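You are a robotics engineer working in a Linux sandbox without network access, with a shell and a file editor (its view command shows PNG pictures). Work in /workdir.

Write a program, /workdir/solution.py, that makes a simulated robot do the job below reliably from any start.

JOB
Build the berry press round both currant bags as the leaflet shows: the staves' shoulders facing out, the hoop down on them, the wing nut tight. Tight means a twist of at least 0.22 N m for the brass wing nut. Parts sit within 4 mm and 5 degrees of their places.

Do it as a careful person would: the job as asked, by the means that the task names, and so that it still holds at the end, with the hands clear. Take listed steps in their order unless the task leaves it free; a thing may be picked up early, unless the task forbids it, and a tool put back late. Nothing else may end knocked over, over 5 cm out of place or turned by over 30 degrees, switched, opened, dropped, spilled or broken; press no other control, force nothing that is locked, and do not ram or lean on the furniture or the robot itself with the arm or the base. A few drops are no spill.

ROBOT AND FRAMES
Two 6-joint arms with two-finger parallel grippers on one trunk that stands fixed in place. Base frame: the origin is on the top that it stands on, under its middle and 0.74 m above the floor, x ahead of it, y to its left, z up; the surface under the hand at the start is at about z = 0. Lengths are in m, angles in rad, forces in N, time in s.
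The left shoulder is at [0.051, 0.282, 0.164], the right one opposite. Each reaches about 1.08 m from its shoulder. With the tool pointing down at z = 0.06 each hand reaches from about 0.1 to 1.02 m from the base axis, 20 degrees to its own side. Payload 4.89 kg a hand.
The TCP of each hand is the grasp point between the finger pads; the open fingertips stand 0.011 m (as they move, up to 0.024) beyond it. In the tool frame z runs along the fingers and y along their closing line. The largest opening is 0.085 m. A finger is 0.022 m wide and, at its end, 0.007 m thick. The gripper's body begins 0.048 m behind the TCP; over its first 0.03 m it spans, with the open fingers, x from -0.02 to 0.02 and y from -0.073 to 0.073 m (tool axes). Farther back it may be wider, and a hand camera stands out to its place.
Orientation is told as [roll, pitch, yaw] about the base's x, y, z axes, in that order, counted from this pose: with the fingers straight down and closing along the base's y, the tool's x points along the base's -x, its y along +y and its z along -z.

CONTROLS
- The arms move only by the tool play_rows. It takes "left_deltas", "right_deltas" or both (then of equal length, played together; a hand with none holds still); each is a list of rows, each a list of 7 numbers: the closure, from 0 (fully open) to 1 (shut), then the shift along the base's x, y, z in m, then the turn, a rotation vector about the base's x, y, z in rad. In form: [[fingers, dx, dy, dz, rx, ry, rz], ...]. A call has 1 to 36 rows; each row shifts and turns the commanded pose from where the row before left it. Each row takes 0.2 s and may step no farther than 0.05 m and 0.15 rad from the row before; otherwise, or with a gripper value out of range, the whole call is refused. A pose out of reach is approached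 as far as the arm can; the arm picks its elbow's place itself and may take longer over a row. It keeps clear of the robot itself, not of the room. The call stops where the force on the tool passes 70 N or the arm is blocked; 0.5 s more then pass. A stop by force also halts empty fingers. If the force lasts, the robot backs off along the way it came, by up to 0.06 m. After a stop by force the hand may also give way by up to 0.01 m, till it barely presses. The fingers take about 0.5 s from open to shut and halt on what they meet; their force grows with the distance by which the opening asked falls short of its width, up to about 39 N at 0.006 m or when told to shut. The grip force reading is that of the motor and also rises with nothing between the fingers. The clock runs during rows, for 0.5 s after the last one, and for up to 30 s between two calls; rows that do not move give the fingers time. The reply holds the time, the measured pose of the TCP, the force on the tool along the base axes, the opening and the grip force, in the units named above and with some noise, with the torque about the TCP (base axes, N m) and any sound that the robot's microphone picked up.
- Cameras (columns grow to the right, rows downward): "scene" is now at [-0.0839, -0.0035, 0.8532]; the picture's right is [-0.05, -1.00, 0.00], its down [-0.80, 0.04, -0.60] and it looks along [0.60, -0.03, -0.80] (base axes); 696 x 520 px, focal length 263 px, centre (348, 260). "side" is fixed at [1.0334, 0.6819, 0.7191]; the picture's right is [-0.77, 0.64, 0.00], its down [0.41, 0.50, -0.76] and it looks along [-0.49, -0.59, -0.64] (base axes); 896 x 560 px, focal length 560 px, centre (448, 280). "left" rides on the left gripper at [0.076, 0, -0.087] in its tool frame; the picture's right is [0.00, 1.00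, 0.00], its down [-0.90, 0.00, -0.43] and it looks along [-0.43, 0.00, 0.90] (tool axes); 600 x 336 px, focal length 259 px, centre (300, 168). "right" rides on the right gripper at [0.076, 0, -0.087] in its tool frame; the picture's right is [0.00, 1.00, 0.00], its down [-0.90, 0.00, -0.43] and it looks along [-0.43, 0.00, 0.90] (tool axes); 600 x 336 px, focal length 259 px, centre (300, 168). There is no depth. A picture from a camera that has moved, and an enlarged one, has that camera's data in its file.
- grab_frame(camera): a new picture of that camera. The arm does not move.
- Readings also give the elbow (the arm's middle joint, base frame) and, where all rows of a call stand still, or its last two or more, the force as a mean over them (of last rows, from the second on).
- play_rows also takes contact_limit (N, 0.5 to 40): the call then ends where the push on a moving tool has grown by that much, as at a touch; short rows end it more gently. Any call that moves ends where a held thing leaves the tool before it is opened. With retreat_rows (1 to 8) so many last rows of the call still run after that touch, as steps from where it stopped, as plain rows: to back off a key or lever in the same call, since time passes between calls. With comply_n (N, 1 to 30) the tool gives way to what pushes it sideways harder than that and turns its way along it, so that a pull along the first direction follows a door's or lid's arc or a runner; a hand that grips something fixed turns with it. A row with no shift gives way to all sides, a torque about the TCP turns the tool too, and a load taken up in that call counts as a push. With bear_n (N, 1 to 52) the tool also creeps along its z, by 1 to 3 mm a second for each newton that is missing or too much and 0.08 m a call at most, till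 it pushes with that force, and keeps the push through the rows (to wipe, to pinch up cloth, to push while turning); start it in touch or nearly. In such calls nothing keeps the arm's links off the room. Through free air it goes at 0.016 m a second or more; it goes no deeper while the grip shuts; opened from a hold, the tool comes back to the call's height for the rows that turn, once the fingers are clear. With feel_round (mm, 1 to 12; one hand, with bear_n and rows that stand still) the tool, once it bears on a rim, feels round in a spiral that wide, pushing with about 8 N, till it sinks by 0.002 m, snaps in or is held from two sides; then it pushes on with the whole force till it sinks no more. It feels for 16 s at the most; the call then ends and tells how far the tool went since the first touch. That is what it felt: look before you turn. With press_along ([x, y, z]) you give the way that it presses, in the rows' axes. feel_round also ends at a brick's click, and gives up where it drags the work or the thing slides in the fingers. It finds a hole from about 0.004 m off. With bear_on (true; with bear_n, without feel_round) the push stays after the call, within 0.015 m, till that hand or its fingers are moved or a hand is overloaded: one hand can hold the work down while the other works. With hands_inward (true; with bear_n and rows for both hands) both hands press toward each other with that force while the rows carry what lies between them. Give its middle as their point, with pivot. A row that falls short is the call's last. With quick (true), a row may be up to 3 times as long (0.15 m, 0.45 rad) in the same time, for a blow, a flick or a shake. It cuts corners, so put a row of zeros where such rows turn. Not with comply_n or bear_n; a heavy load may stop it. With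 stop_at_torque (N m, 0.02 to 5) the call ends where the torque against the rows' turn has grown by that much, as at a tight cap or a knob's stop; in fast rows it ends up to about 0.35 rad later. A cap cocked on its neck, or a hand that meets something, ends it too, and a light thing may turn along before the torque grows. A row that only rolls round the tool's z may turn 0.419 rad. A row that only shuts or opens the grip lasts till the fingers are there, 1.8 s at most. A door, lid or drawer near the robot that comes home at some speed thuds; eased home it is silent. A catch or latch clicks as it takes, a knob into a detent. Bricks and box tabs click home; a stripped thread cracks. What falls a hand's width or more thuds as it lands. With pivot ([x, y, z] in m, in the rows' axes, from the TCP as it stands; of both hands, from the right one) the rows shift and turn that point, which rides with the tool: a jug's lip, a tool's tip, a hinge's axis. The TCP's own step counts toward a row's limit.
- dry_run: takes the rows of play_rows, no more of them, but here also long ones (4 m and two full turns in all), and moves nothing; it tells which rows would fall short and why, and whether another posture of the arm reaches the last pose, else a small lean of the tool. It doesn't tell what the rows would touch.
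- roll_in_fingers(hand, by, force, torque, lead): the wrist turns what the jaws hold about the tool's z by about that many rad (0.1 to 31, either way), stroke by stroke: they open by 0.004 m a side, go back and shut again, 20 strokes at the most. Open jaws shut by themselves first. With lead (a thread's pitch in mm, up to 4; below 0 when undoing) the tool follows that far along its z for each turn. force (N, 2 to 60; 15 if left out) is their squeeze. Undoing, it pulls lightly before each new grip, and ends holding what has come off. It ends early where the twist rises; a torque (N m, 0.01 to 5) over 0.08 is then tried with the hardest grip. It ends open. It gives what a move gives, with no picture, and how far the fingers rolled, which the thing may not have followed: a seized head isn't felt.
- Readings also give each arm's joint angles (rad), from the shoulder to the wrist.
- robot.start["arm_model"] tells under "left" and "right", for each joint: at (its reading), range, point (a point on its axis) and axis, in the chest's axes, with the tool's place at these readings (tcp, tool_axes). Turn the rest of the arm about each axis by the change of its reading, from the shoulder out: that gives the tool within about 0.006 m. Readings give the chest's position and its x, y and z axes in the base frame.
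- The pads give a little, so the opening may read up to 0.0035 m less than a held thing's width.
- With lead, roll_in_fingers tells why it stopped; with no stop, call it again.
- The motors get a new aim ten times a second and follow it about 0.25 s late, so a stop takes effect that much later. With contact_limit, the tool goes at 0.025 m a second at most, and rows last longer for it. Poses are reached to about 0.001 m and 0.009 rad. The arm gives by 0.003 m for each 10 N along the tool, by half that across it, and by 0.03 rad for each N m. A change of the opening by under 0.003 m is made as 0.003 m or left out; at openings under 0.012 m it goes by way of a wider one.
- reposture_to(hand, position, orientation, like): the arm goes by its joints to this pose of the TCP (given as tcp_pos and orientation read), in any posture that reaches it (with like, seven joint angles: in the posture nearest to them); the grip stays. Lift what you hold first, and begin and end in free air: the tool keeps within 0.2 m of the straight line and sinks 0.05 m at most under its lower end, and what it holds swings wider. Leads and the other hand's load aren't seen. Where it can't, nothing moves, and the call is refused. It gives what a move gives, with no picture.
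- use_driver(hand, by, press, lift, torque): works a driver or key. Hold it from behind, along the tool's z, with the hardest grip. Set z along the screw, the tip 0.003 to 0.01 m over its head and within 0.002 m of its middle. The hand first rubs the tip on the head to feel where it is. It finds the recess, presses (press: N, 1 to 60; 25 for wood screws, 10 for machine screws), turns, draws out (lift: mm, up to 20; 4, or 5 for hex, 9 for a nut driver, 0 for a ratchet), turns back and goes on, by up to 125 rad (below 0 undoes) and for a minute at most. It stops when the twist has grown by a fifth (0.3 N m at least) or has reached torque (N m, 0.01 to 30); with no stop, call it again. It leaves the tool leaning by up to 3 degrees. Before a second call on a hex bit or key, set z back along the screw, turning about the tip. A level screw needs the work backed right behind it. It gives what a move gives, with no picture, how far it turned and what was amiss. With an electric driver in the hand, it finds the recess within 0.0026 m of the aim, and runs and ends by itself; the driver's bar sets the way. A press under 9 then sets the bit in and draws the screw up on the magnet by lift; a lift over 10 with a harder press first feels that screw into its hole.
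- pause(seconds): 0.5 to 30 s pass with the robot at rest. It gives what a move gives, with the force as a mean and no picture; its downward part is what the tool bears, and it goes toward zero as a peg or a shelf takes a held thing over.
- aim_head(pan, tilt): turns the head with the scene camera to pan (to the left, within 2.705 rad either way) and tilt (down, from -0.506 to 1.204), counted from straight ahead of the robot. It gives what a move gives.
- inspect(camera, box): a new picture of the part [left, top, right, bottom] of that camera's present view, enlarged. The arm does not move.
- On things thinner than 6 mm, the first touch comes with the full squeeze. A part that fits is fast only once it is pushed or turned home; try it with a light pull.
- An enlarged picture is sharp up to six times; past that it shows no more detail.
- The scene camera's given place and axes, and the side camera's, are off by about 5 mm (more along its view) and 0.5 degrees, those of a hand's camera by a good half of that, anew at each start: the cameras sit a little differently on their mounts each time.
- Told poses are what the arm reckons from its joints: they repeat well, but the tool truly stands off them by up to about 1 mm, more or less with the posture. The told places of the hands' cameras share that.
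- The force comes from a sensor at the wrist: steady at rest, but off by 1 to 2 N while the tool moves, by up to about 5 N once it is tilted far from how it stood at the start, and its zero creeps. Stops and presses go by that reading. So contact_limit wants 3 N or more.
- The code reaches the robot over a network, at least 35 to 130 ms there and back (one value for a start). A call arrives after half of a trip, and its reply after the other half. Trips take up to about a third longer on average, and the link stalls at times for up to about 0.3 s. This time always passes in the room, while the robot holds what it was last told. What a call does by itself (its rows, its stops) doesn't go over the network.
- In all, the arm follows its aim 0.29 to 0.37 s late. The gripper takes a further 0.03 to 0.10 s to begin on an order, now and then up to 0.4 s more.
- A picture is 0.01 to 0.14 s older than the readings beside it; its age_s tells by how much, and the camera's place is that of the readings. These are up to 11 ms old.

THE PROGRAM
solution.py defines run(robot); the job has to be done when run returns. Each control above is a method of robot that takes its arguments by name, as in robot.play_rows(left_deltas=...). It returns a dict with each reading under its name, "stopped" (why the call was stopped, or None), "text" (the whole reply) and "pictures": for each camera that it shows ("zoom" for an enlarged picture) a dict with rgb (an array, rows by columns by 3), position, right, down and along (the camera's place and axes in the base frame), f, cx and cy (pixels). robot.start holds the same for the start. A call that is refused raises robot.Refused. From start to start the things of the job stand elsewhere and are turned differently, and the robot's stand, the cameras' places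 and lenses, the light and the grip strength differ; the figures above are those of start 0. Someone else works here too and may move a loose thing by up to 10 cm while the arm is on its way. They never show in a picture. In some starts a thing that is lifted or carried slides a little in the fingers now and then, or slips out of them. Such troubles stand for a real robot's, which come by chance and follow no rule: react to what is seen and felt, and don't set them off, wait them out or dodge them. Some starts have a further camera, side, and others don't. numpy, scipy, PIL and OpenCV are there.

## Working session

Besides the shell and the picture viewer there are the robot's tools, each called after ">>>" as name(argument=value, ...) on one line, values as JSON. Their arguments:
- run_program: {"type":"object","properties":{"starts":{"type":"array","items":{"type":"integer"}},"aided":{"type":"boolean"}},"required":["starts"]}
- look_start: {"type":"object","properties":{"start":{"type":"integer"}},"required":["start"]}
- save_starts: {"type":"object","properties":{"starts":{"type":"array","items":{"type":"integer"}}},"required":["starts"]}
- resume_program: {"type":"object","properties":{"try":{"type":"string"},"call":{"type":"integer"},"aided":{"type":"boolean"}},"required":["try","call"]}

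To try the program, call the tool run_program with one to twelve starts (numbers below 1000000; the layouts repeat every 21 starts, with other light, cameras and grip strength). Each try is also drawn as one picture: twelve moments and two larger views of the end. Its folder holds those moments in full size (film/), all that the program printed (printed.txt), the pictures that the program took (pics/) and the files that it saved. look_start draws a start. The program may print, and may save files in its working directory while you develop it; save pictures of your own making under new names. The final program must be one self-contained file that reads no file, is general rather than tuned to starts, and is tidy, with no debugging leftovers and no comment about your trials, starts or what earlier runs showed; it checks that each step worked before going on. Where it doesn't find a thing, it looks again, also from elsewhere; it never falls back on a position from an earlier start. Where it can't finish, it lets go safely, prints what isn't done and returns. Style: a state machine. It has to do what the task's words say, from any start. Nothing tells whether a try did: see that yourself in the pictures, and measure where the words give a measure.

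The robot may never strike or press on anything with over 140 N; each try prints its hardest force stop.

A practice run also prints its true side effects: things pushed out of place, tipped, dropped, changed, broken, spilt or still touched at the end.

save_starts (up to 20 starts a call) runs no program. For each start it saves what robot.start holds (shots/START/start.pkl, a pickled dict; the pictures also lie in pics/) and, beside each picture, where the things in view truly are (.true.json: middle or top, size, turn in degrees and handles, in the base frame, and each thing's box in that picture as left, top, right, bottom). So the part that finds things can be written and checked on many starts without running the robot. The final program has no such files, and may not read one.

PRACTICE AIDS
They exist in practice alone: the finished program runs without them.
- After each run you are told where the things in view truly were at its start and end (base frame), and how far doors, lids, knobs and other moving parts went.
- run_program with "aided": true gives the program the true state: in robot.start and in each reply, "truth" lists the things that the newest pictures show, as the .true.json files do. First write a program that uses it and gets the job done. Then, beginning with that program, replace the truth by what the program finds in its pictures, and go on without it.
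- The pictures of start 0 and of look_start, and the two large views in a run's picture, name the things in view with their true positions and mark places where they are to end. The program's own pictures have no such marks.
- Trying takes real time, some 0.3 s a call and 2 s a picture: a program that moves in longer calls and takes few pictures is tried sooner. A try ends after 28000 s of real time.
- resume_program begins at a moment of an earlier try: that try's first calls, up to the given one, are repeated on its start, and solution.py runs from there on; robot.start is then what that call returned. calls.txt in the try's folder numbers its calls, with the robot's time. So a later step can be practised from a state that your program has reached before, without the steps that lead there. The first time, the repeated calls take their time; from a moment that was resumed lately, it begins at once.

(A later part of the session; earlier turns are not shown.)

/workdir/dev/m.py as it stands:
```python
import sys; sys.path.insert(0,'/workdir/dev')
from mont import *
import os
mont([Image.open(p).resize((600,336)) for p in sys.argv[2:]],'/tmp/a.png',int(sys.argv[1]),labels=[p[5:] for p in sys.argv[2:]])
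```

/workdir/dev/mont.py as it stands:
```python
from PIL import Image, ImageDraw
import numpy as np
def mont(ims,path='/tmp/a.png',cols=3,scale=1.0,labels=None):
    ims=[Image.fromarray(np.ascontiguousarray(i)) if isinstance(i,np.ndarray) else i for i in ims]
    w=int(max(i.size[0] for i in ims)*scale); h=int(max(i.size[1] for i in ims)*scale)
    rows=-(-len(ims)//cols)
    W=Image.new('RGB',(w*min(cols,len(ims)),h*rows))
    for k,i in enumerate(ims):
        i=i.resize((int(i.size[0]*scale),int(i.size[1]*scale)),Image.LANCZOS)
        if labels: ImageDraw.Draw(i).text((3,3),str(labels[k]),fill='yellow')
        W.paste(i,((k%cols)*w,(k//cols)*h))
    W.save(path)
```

View /tmp/a.png

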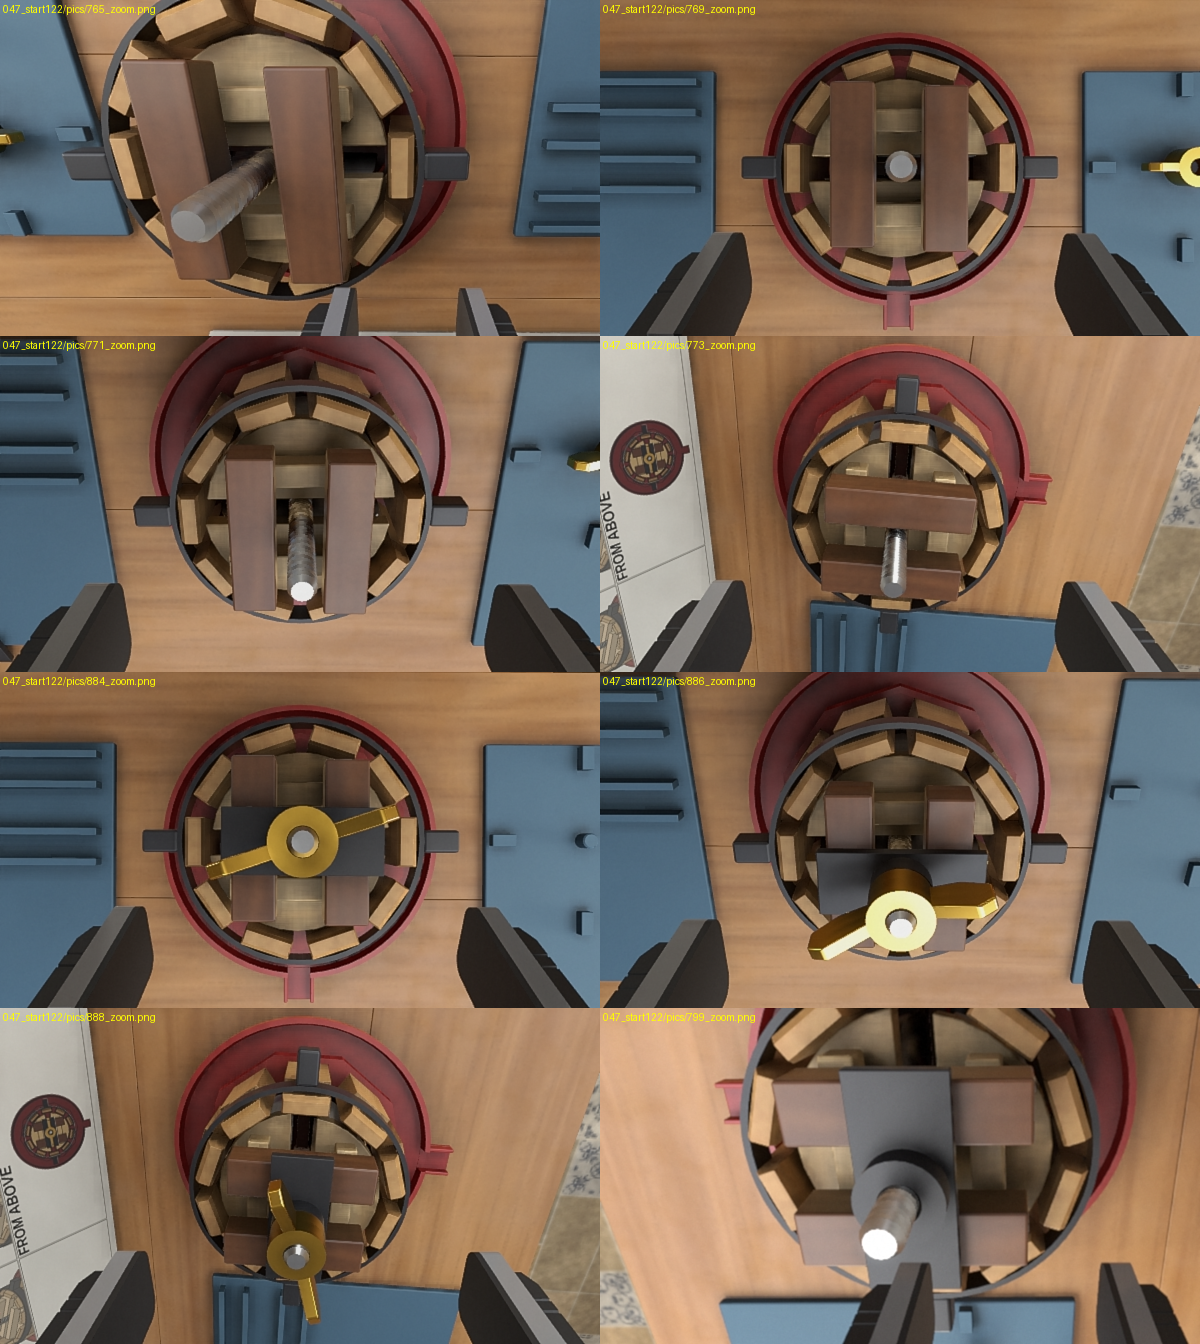

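```bash
cd /workdir && P=runs/047_start122/pics; ls $P | grep png | awk -F_ '$1>=640 && $1<=766' | tr '\n' ' '; python - <<'EOF'
from PIL import Image
import glob
for p in sorted(glob.glob('/workdir/runs/047_start122/pics/7[4-6]*_zoom.png')): print(p, Image.open(p).size)
EOF
python dev/m.py 3 $(ls $P/*.png | awk -F'pics/' '{split($2,a,"_"); if ((a[1]>=664 && a[1]<=700) || (a[1]>=744 && a[1]<=762)) print $0}')
```

```text
642_zoom.png 645_zoom.png 652_zoom.png 653_zoom.png 659_zoom.png 662_zoom.png 663_zoom.png 666_zoom.png 668_zoom.png 670_zoom.png 674_zoom.png 678_zoom.png 684_zoom.png 685_zoom.png 691_zoom.png 694_zoom.png 695_zoom.png 698_zoom.png 701_zoom.png 709_scene.png 712_zoom.png 713_zoom.png 714_zoom.png 715_zoom.png 717_zoom.png 718_zoom.png 719_zoom.png 720_zoom.png 722_zoom.png 723_zoom.png 724_zoom.png 725_zoom.png 727_zoom.png 728_zoom.png 729_zoom.png 730_zoom.png 732_zoom.png 733_zoom.png 734_zoom.png 735_zoom.png 737_zoom.png 739_zoom.png 741_zoom.png 744_zoom.png 747_zoom.png 754_zoom.png 755_zoom.png 762_zoom.png 765_zoom.png 766_zoom.png /workdir/runs/047_start122/pics/741_zoom.png (600, 336)
/workdir/runs/047_start122/pics/744_zoom.png (600, 336)
/workdir/runs/047_start122/pics/747_zoom.png (600, 336)
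/workdir/runs/047_start122/pics/754_zoom.png (600, 336)
/workdir/runs/047_start122/pics/755_zoom.png (600, 336)
/workdir/runs/047_start122/pics/762_zoom.png (600, 336)
/workdir/runs/047_start122/pics/765_zoom.png (600, 336)
/workdir/runs/047_start122/pics/766_zoom.png (600, 336)
/workdir/runs/047_start122/pics/769_zoom.png (600, 336)
```

View /tmp/a.png

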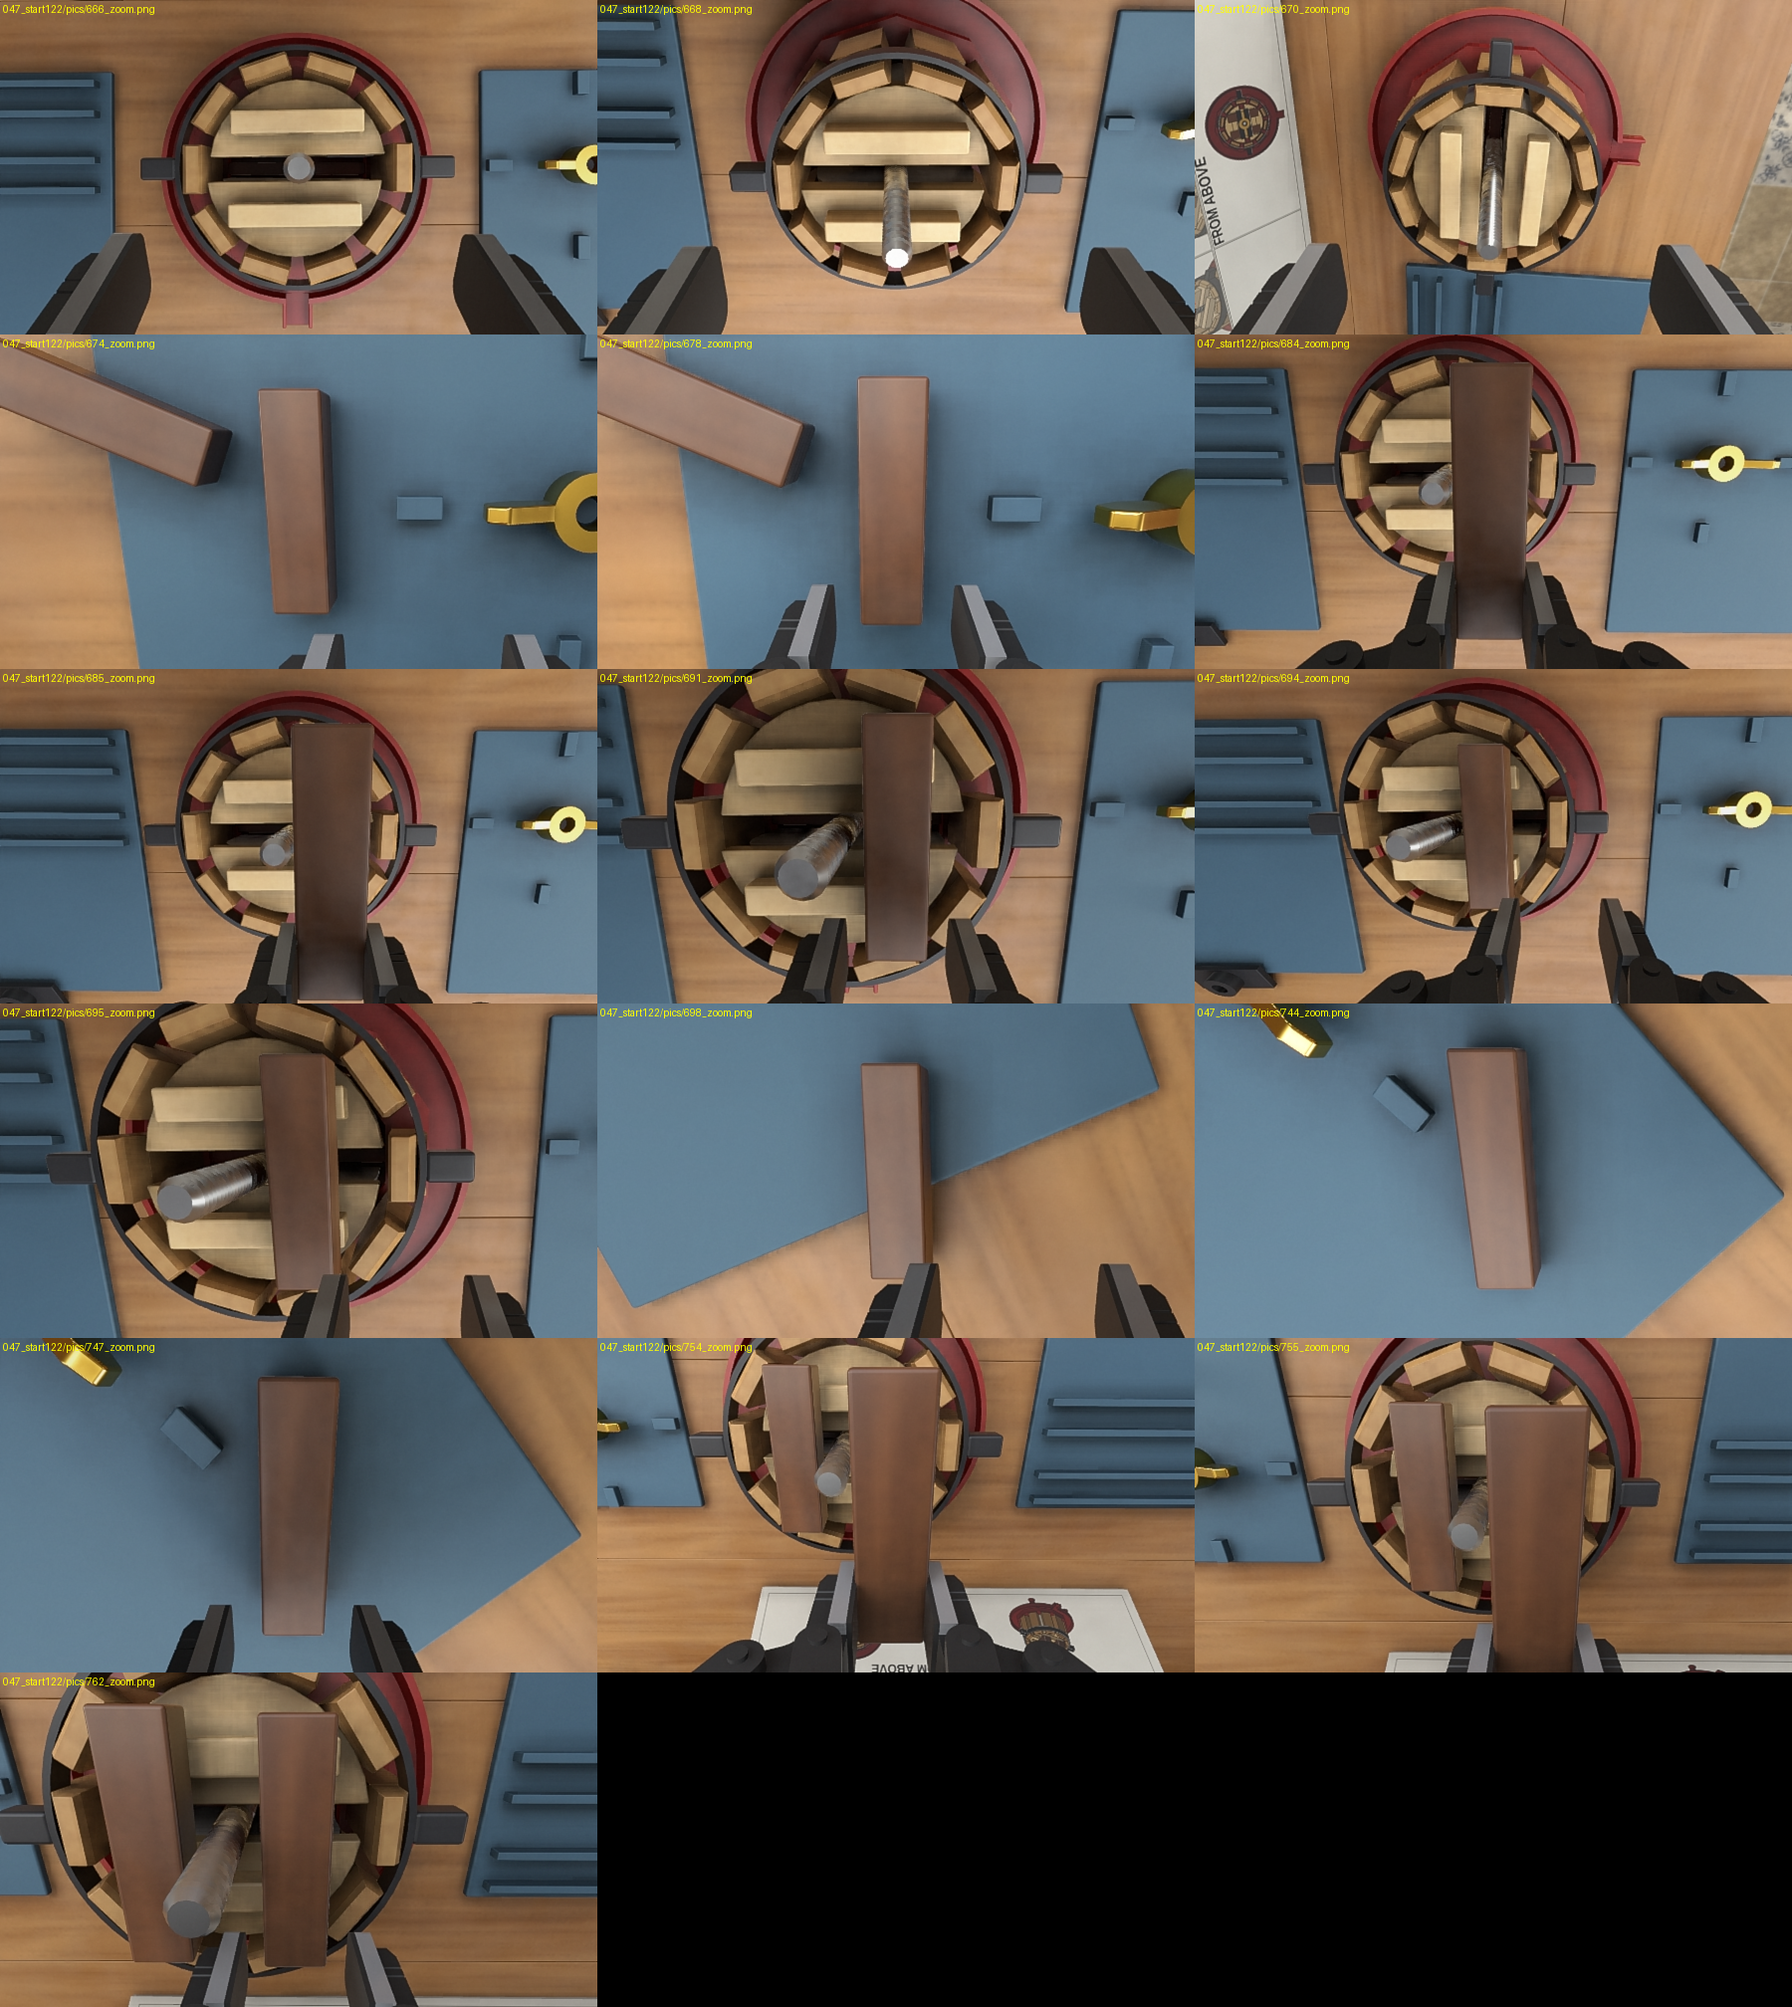

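```bash
cd /workdir && for r in 046_start118 047_start120; do echo == $r; grep -B9 grab_frame runs/$r/calls.txt | awk '{printf "%s:%s:%s ", $1,$2,substr($4,1,4)} /grab_frame/{print ""}'; done; md5sum solution.py dev/keep/solution_final_046.py
```

```text
== 046_start118
1:1.7:play 2:3.6:play 3:3.7:grab 
--:: 386:746.1:play 387:746.2:insp 388:748.2:play 389:750.5:play 390:752.0:play 391:753.9:play 392:759.0:play 393:760.5:play 394:762.8:play 395:762.9:grab 
--:: 517:988.1:play 518:989.6:play 519:989.7:insp 520:991.2:play 521:993.6:play 522:995.1:play 523:996.9:play 524:998.4:play 525:1001.0:play 526:1001.0:grab 
--:: 912:1763.3:play 913:1764.8:play 914:1764.9:insp 915:1767.2:play 916:1767.3:insp 917:1771.5:play 918:1771.6:insp 919:1776.4:play 920:1779.5:play 921:1779.7:grab 
922:1785.1:play 923:1786.6:play 924:1789.5:play 925:1791.2:play 926:1793.0:play 927:1794.5:play 928:1796.4:play 929:1801.5:play 930:1801.6:grab 
== 047_start120
1:2.0:play 2:4.0:play 3:4.1:grab 
--:: 5:9.6:play 6:14.4:play 7:16.3:play 8:19.4:play 9:21.2:play 10:24.2:play 11:25.9:play 12:27.9:play 13:33.1:play 14:33.3:grab 
--:: 197:375.5:play 198:377.1:play 199:377.2:insp 200:378.9:play 201:381.4:play 202:383.0:play 203:384.9:play 204:386.7:play 205:389.3:play 206:389.5:grab 
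--:: 292:541.6:play 293:541.7:insp 294:543.4:play 295:545.8:play 296:547.4:play 297:549.4:play 298:552.5:play 299:554.1:play 300:556.5:play 301:556.6:grab 
--:: 762:1505.8:play 763:1507.6:play 764:1507.7:insp 765:1510.2:play 766:1510.3:insp 767:1514.6:play 768:1514.7:insp 769:1519.8:play 770:1523.1:play 771:1523.2:grab 
772:1528.6:play 773:1530.2:play 774:1533.3:play 775:1535.1:play 776:1539.0:play 777:1540.8:play 778:1543.7:play 779:1549.0:play 780:1549.1:grab 
bdced7d0a739f7a057e1bbc505324376  solution.py
bdced7d0a739f7a057e1bbc505324376  dev/keep/solution_final_046.py
```

```bash
cd /workdir && cat > solution.py <<'EOF'
def run(robot):
    s = robot.start
    print(s["stopped"], s["right_force"], s["left_force"], s["right_grip_width"])
    print([t for t in s.get("truth", []) if "block" in str(t)])
EOF
```

```text
(no output)
```

>>> resume_program(try="047_start120", call=203)

```text
start 120: the program ran to its end; ended at 385 s after 0 calls; force stops 0; side effects: none; picture: runs/048_start120/film.png
truly, at the start (base frame, m): red press base middle [0.459, -0.006, 0.099], turned 92.0 degrees; oak press stave middle [0.41, -0.426, 0.056], turned -180.0 degrees; oak press stave middle [0.527, -0.265, 0.056], turned -110.0 degrees; oak press stave middle [0.345, -0.275, 0.048], turned 42.0 degrees; oak press stave middle [0.409, -0.258, 0.056], turned -180.0 degrees; oak press stave middle [0.344, -0.173, 0.048], turned -29.0 degrees; oak press stave middle [0.505, -0.445, 0.056], turned 147.0 degrees; oak press stave middle [0.474, -0.369, 0.056], turned 0.0 degrees; oak press stave middle [0.474, -0.313, 0.056], turned 0.0 degrees; oak press stave middle [0.474, -0.257, 0.056], turned 0.0 degrees; oak press stave middle [0.474, -0.201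, 0.056], turned 0.0 degrees; muslin currant bag middle [0.601, -0.196, 0.043], turned -95.0 degrees; half-round press board middle [0.567, 0.464, 0.019], turned 2.0 degrees; dark press block middle [0.374, 0.42, 0.019], turned -76.0 degrees; muslin currant bag middle [0.609, -0.453, 0.043], turned 165.0 degrees; half-round press board middle [0.667, 0.253, 0.019], turned -90.0 degrees
truly, at the end (base frame, m): red press base middle [0.459, -0.006, 0.099], turned 92.0 degrees; oak press stave middle [0.41, -0.426, 0.056], turned -180.0 degrees; oak press stave middle [0.527, -0.265, 0.056], turned -110.0 degrees; oak press stave middle [0.345, -0.275, 0.048], turned 42.0 degrees; oak press stave middle [0.409, -0.258, 0.056], turned -180.0 degrees; oak press stave middle [0.487, 0.05, 0.078], turned 56.0 degrees; oak press stave middle [0.505, -0.445, 0.056], turned 147.0 degrees; oak press stave middle [0.474, -0.369, 0.056], turned 0.0 degrees; oak press stave middle [0.474, -0.313, 0.056], turned 0.0 degrees; oak press stave middle [0.474, -0.256, 0.056], turned -2.0 degrees; oak press stave middle [0.447, 0.061, 0.078], turned 92.0 degrees; muslin currant bag middle [0.479, -0.007, 0.065], turned -86.0 degrees; half-round press board middle [0.567, 0.464, 0.019], turned 2.0 degrees; dark press block middle [0.374, 0.42, 0.019], turned -76.0 degrees; muslin currant bag middle [0.419, -0.009, 0.065], turned 92.0 degrees; half-round press board middle [0.667, 0.253, 0.019], turned -90.0 degrees
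stopped in row 6 (right hand): the held thing left the tool; the commanded pose is now the measured one [-0.9, -0.9, -1.1] [0.0, -0.4, -0.7] 0.0
[]
```

>>> resume_program(try="046_start118", call=523)

```text
start 118: the program ran to its end; ended at 997 s after 0 calls; force stops 0; side effects: none; picture: runs/049_start118/film.png
truly, at the start (base frame, m): red press base middle [0.472, 0.1, 0.099], turned 90.0 degrees; oak press stave middle [0.441, -0.435, 0.01], turned 165.0 degrees; oak press stave middle [0.469, -0.05, 0.048], turned 93.0 degrees; oak press stave middle [0.315, -0.231, 0.009], turned -63.0 degrees; oak press stave middle [0.402, -0.149, 0.056], turned -180.0 degrees; oak press stave middle [0.346, -0.092, 0.048], turned -175.0 degrees; oak press stave middle [0.595, -0.277, 0.056], turned 72.0 degrees; oak press stave middle [0.363, -0.025, 0.013], turned 90.0 degrees; oak press stave middle [0.434, -0.21, 0.056], turned -143.0 degrees; oak press stave middle [0.467, -0.149, 0.056], turned 0.0 degrees; oak press stave middle [0.347, -0.153, 0.048], turned 2.0 degrees; muslin currant bag middle [0.547, -0.112, 0.043], turned 48.0 degrees; half-round press board middle [0.659, 0.556, 0.018], turned -83.0 degrees; dark press block middle [0.491, 0.562, 0.019], turned 114.0 degrees; muslin currant bag middle [0.581, -0.363, 0.041], turned -50.0 degrees; half-round press board middle [0.654, 0.399, 0.02], turned -161.0 degrees
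truly, at the end (base frame, m): red press base middle [0.472, 0.1, 0.099], turned 90.0 degrees; oak press stave middle [0.441, -0.435, 0.01], turned 165.0 degrees; oak press stave middle [0.462, 0.167, 0.078], turned 91.0 degrees; oak press stave middle [0.423, 0.046, 0.078], turned -125.0 degrees; oak press stave middle [0.526, 0.121, 0.078], turned 18.0 degrees; oak press stave middle [0.501, 0.155, 0.078], turned 54.0 degrees; oak press stave middle [0.398, 0.079, 0.078], turned -161.0 degrees; oak press stave middle [0.533, -0.209, 0.057], turned 119.0 degrees; oak press stave middle [0.526, 0.079, 0.078], turned -18.0 degrees; oak press stave middle [0.423, 0.155, 0.078], turned 127.0 degrees; oak press stave middle [0.398, 0.121, 0.078], turned 163.0 degrees; muslin currant bag middle [0.432, 0.101, 0.065], turned 88.0 degrees; half-round press board middle [0.659, 0.556, 0.018], turned -83.0 degrees; dark press block middle [0.491, 0.562, 0.019], turned 114.0 degrees; muslin currant bag middle [0.493, 0.099, 0.065], turned -90.0 degrees; half-round press board middle [0.654, 0.399, 0.02], turned -161.0 degrees
stopped in row 5 (right hand): the held thing left the tool; the commanded pose is now the measured one [-0.2, -1.2, -0.3] [0.4, 0.4, 0.0] 0.0
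[]
```

>>> resume_program(try="047_start122", call=845, aided=true)

```text
start 122: the program ran to its end; ended at 1608 s after 0 calls; force stops 0; side effects: none; picture: runs/050_start122/film.png
truly, at the start (base frame, m): red press base middle [0.472, 0.1, 0.099], turned 90.0 degrees; oak press stave middle [0.305, -0.348, 0.009], turned 71.0 degrees; oak press stave middle [0.643, -0.045, 0.048], turned 100.0 degrees; oak press stave middle [0.347, -0.195, 0.048], turned -166.0 degrees; oak press stave middle [0.402, -0.149, 0.056], turned -180.0 degrees; oak press stave middle [0.402, -0.093, 0.056], turned -180.0 degrees; oak press stave middle [0.543, -0.241, 0.056], turned -53.0 degrees; oak press stave middle [0.577, -0.011, 0.009], turned -89.0 degrees; oak press stave middle [0.344, -0.072, 0.048], turned -139.0 degrees; oak press stave middle [0.467, -0.149, 0.056], turned 0.0 degrees; oak press stave middle [0.467, -0.093, 0.056], turned 0.0 degrees; muslin currant bag middle [0.557, -0.157, 0.043], turned 109.0 degrees; half-round press board middle [0.647, 0.545, 0.022], turned -118.0 degrees; dark press block middle [0.498, 0.539, 0.02], turned 157.0 degrees; muslin currant bag middle [0.564, -0.322, 0.043], turned -151.0 degrees; half-round press board middle [0.609, 0.333, 0.022], turned -90.0 degrees
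truly, at the end (base frame, m): red press base middle [0.472, 0.1, 0.099], turned 90.0 degrees; oak press stave middle [0.423, 0.046, 0.078], turned -125.0 degrees; oak press stave middle [0.422, 0.154, 0.078], turned 126.0 degrees; oak press stave middle [0.502, 0.046, 0.078], turned -54.0 degrees; oak press stave middle [0.399, 0.121, 0.078], turned 162.0 degrees; oak press stave middle [0.501, 0.155, 0.078], turned 54.0 degrees; oak press stave middle [0.398, 0.079, 0.078], turned -161.0 degrees; oak press stave middle [0.462, 0.033, 0.078], turned -90.0 degrees; oak press stave middle [0.526, 0.121, 0.078], turned 19.0 degrees; oak press stave middle [0.526, 0.079, 0.078], turned -18.0 degrees; oak press stave middle [0.462, 0.167, 0.078], turned 89.0 degrees; muslin currant bag middle [0.431, 0.102, 0.065], turned 90.0 degrees; half-round press board middle [0.494, 0.098, 0.114], turned -90.0 degrees; dark press block middle [0.46, 0.074, 0.14], turned 25.0 degrees; muslin currant bag middle [0.491, 0.1, 0.065], turned -91.0 degrees; half-round press board middle [0.43, 0.1, 0.114], turned 91.0 degrees
None [0.5, -0.3, 0.3] [-0.2, -1.4, -1.2] 0.04
[{'name': 'dark press block', 'centre': [0.46, 0.074, 0.14], 'size': [0.024, 0.09, 0.024], 'yaw': 25.0, 'tilt': 90, 'foot_top_z': [0.128, 0.152]}]
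```

```bash
cd /workdir && cp dev/keep/solution_final_046.py solution.py && md5sum solution.py
```

```text
bdced7d0a739f7a057e1bbc505324376  solution.py
```

```bash
cd /workdir && L=""; for d in runs/046_start* runs/047_start*; do L="$L $(ls $d/pics/*_zoom.png | sort -t/ -k4 -n | tail -3 | head -1)"; done; python dev/m.py 3 $L; cat runs/046_start*/printed.txt runs/047_start*/printed.txt | sed 's/row [0-9]*/row N/' | sort | uniq -c; for d in runs/046_start* runs/047_start*; do md5sum < $d/solution.py; done | uniq -c; md5sum solution.py; grep -niE "start [0-9]|trial|debug|earlier run|try [0-9]" solution.py | head
```

```text
      1 Setback: the board is not where it was.
      1 Setback: the left arm did not arrive: stopped in row N (left hand): the held thing left the tool; the commanded pose is now the measured one.
      4 Setback: the right arm did not arrive: stopped in row N (right hand): the held thing left the tool; the commanded pose is now the measured one.
      2 Setback: the stave did not come up.
      1 Setback: the stave is not where it was.
      1 The press is built, and its nut is tight at 0.39 N m.
      1 The press is built, and its nut is tight at 0.40 N m.
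      1 The press is built, and its nut is tight at 0.41 N m.
      1 The press is built, and its nut is tight at 0.42 N m.
      1 The press is built, and its nut is tight at 0.45 N m.
      2 The press is built, and its nut is tight at 0.51 N m.
      2 The press is built, and its nut is tight at 0.52 N m.
      1 The press is built, and its nut is tight at 0.58 N m.
      1 The press is built, and its nut is tight at 0.60 N m.
      1 The press is built, and its nut is tight at 0.61 N m.
      2 The press is built, and its nut is tight at 0.62 N m.
     14 bdced7d0a739f7a057e1bbc505324376  -
bdced7d0a739f7a057e1bbc505324376  solution.py
```

View /tmp/a.png

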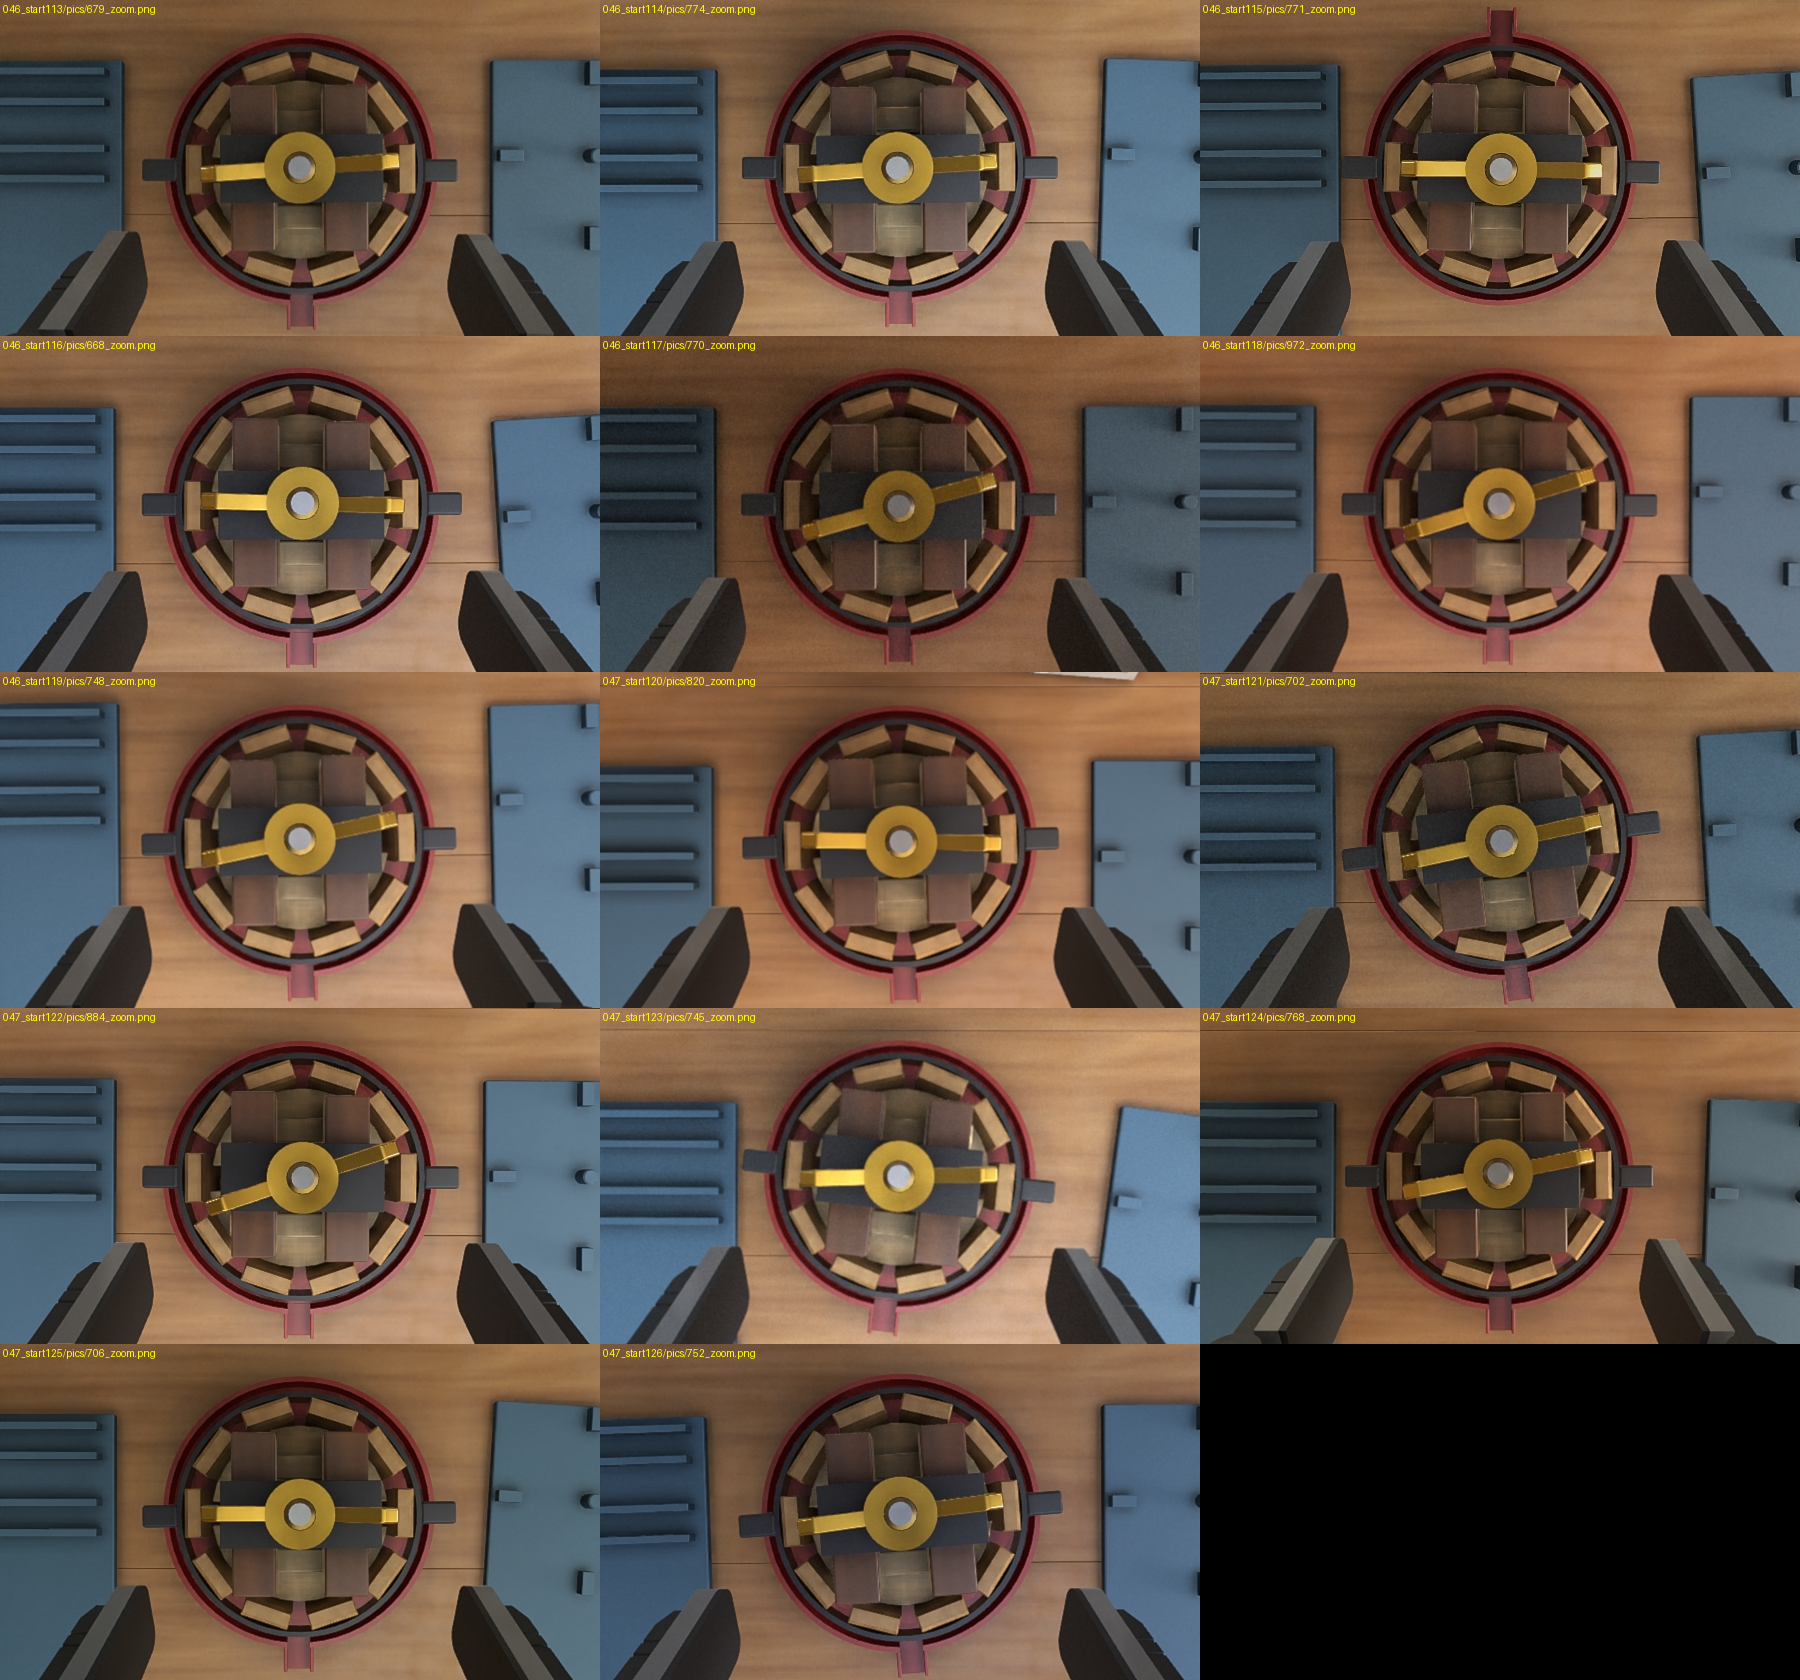

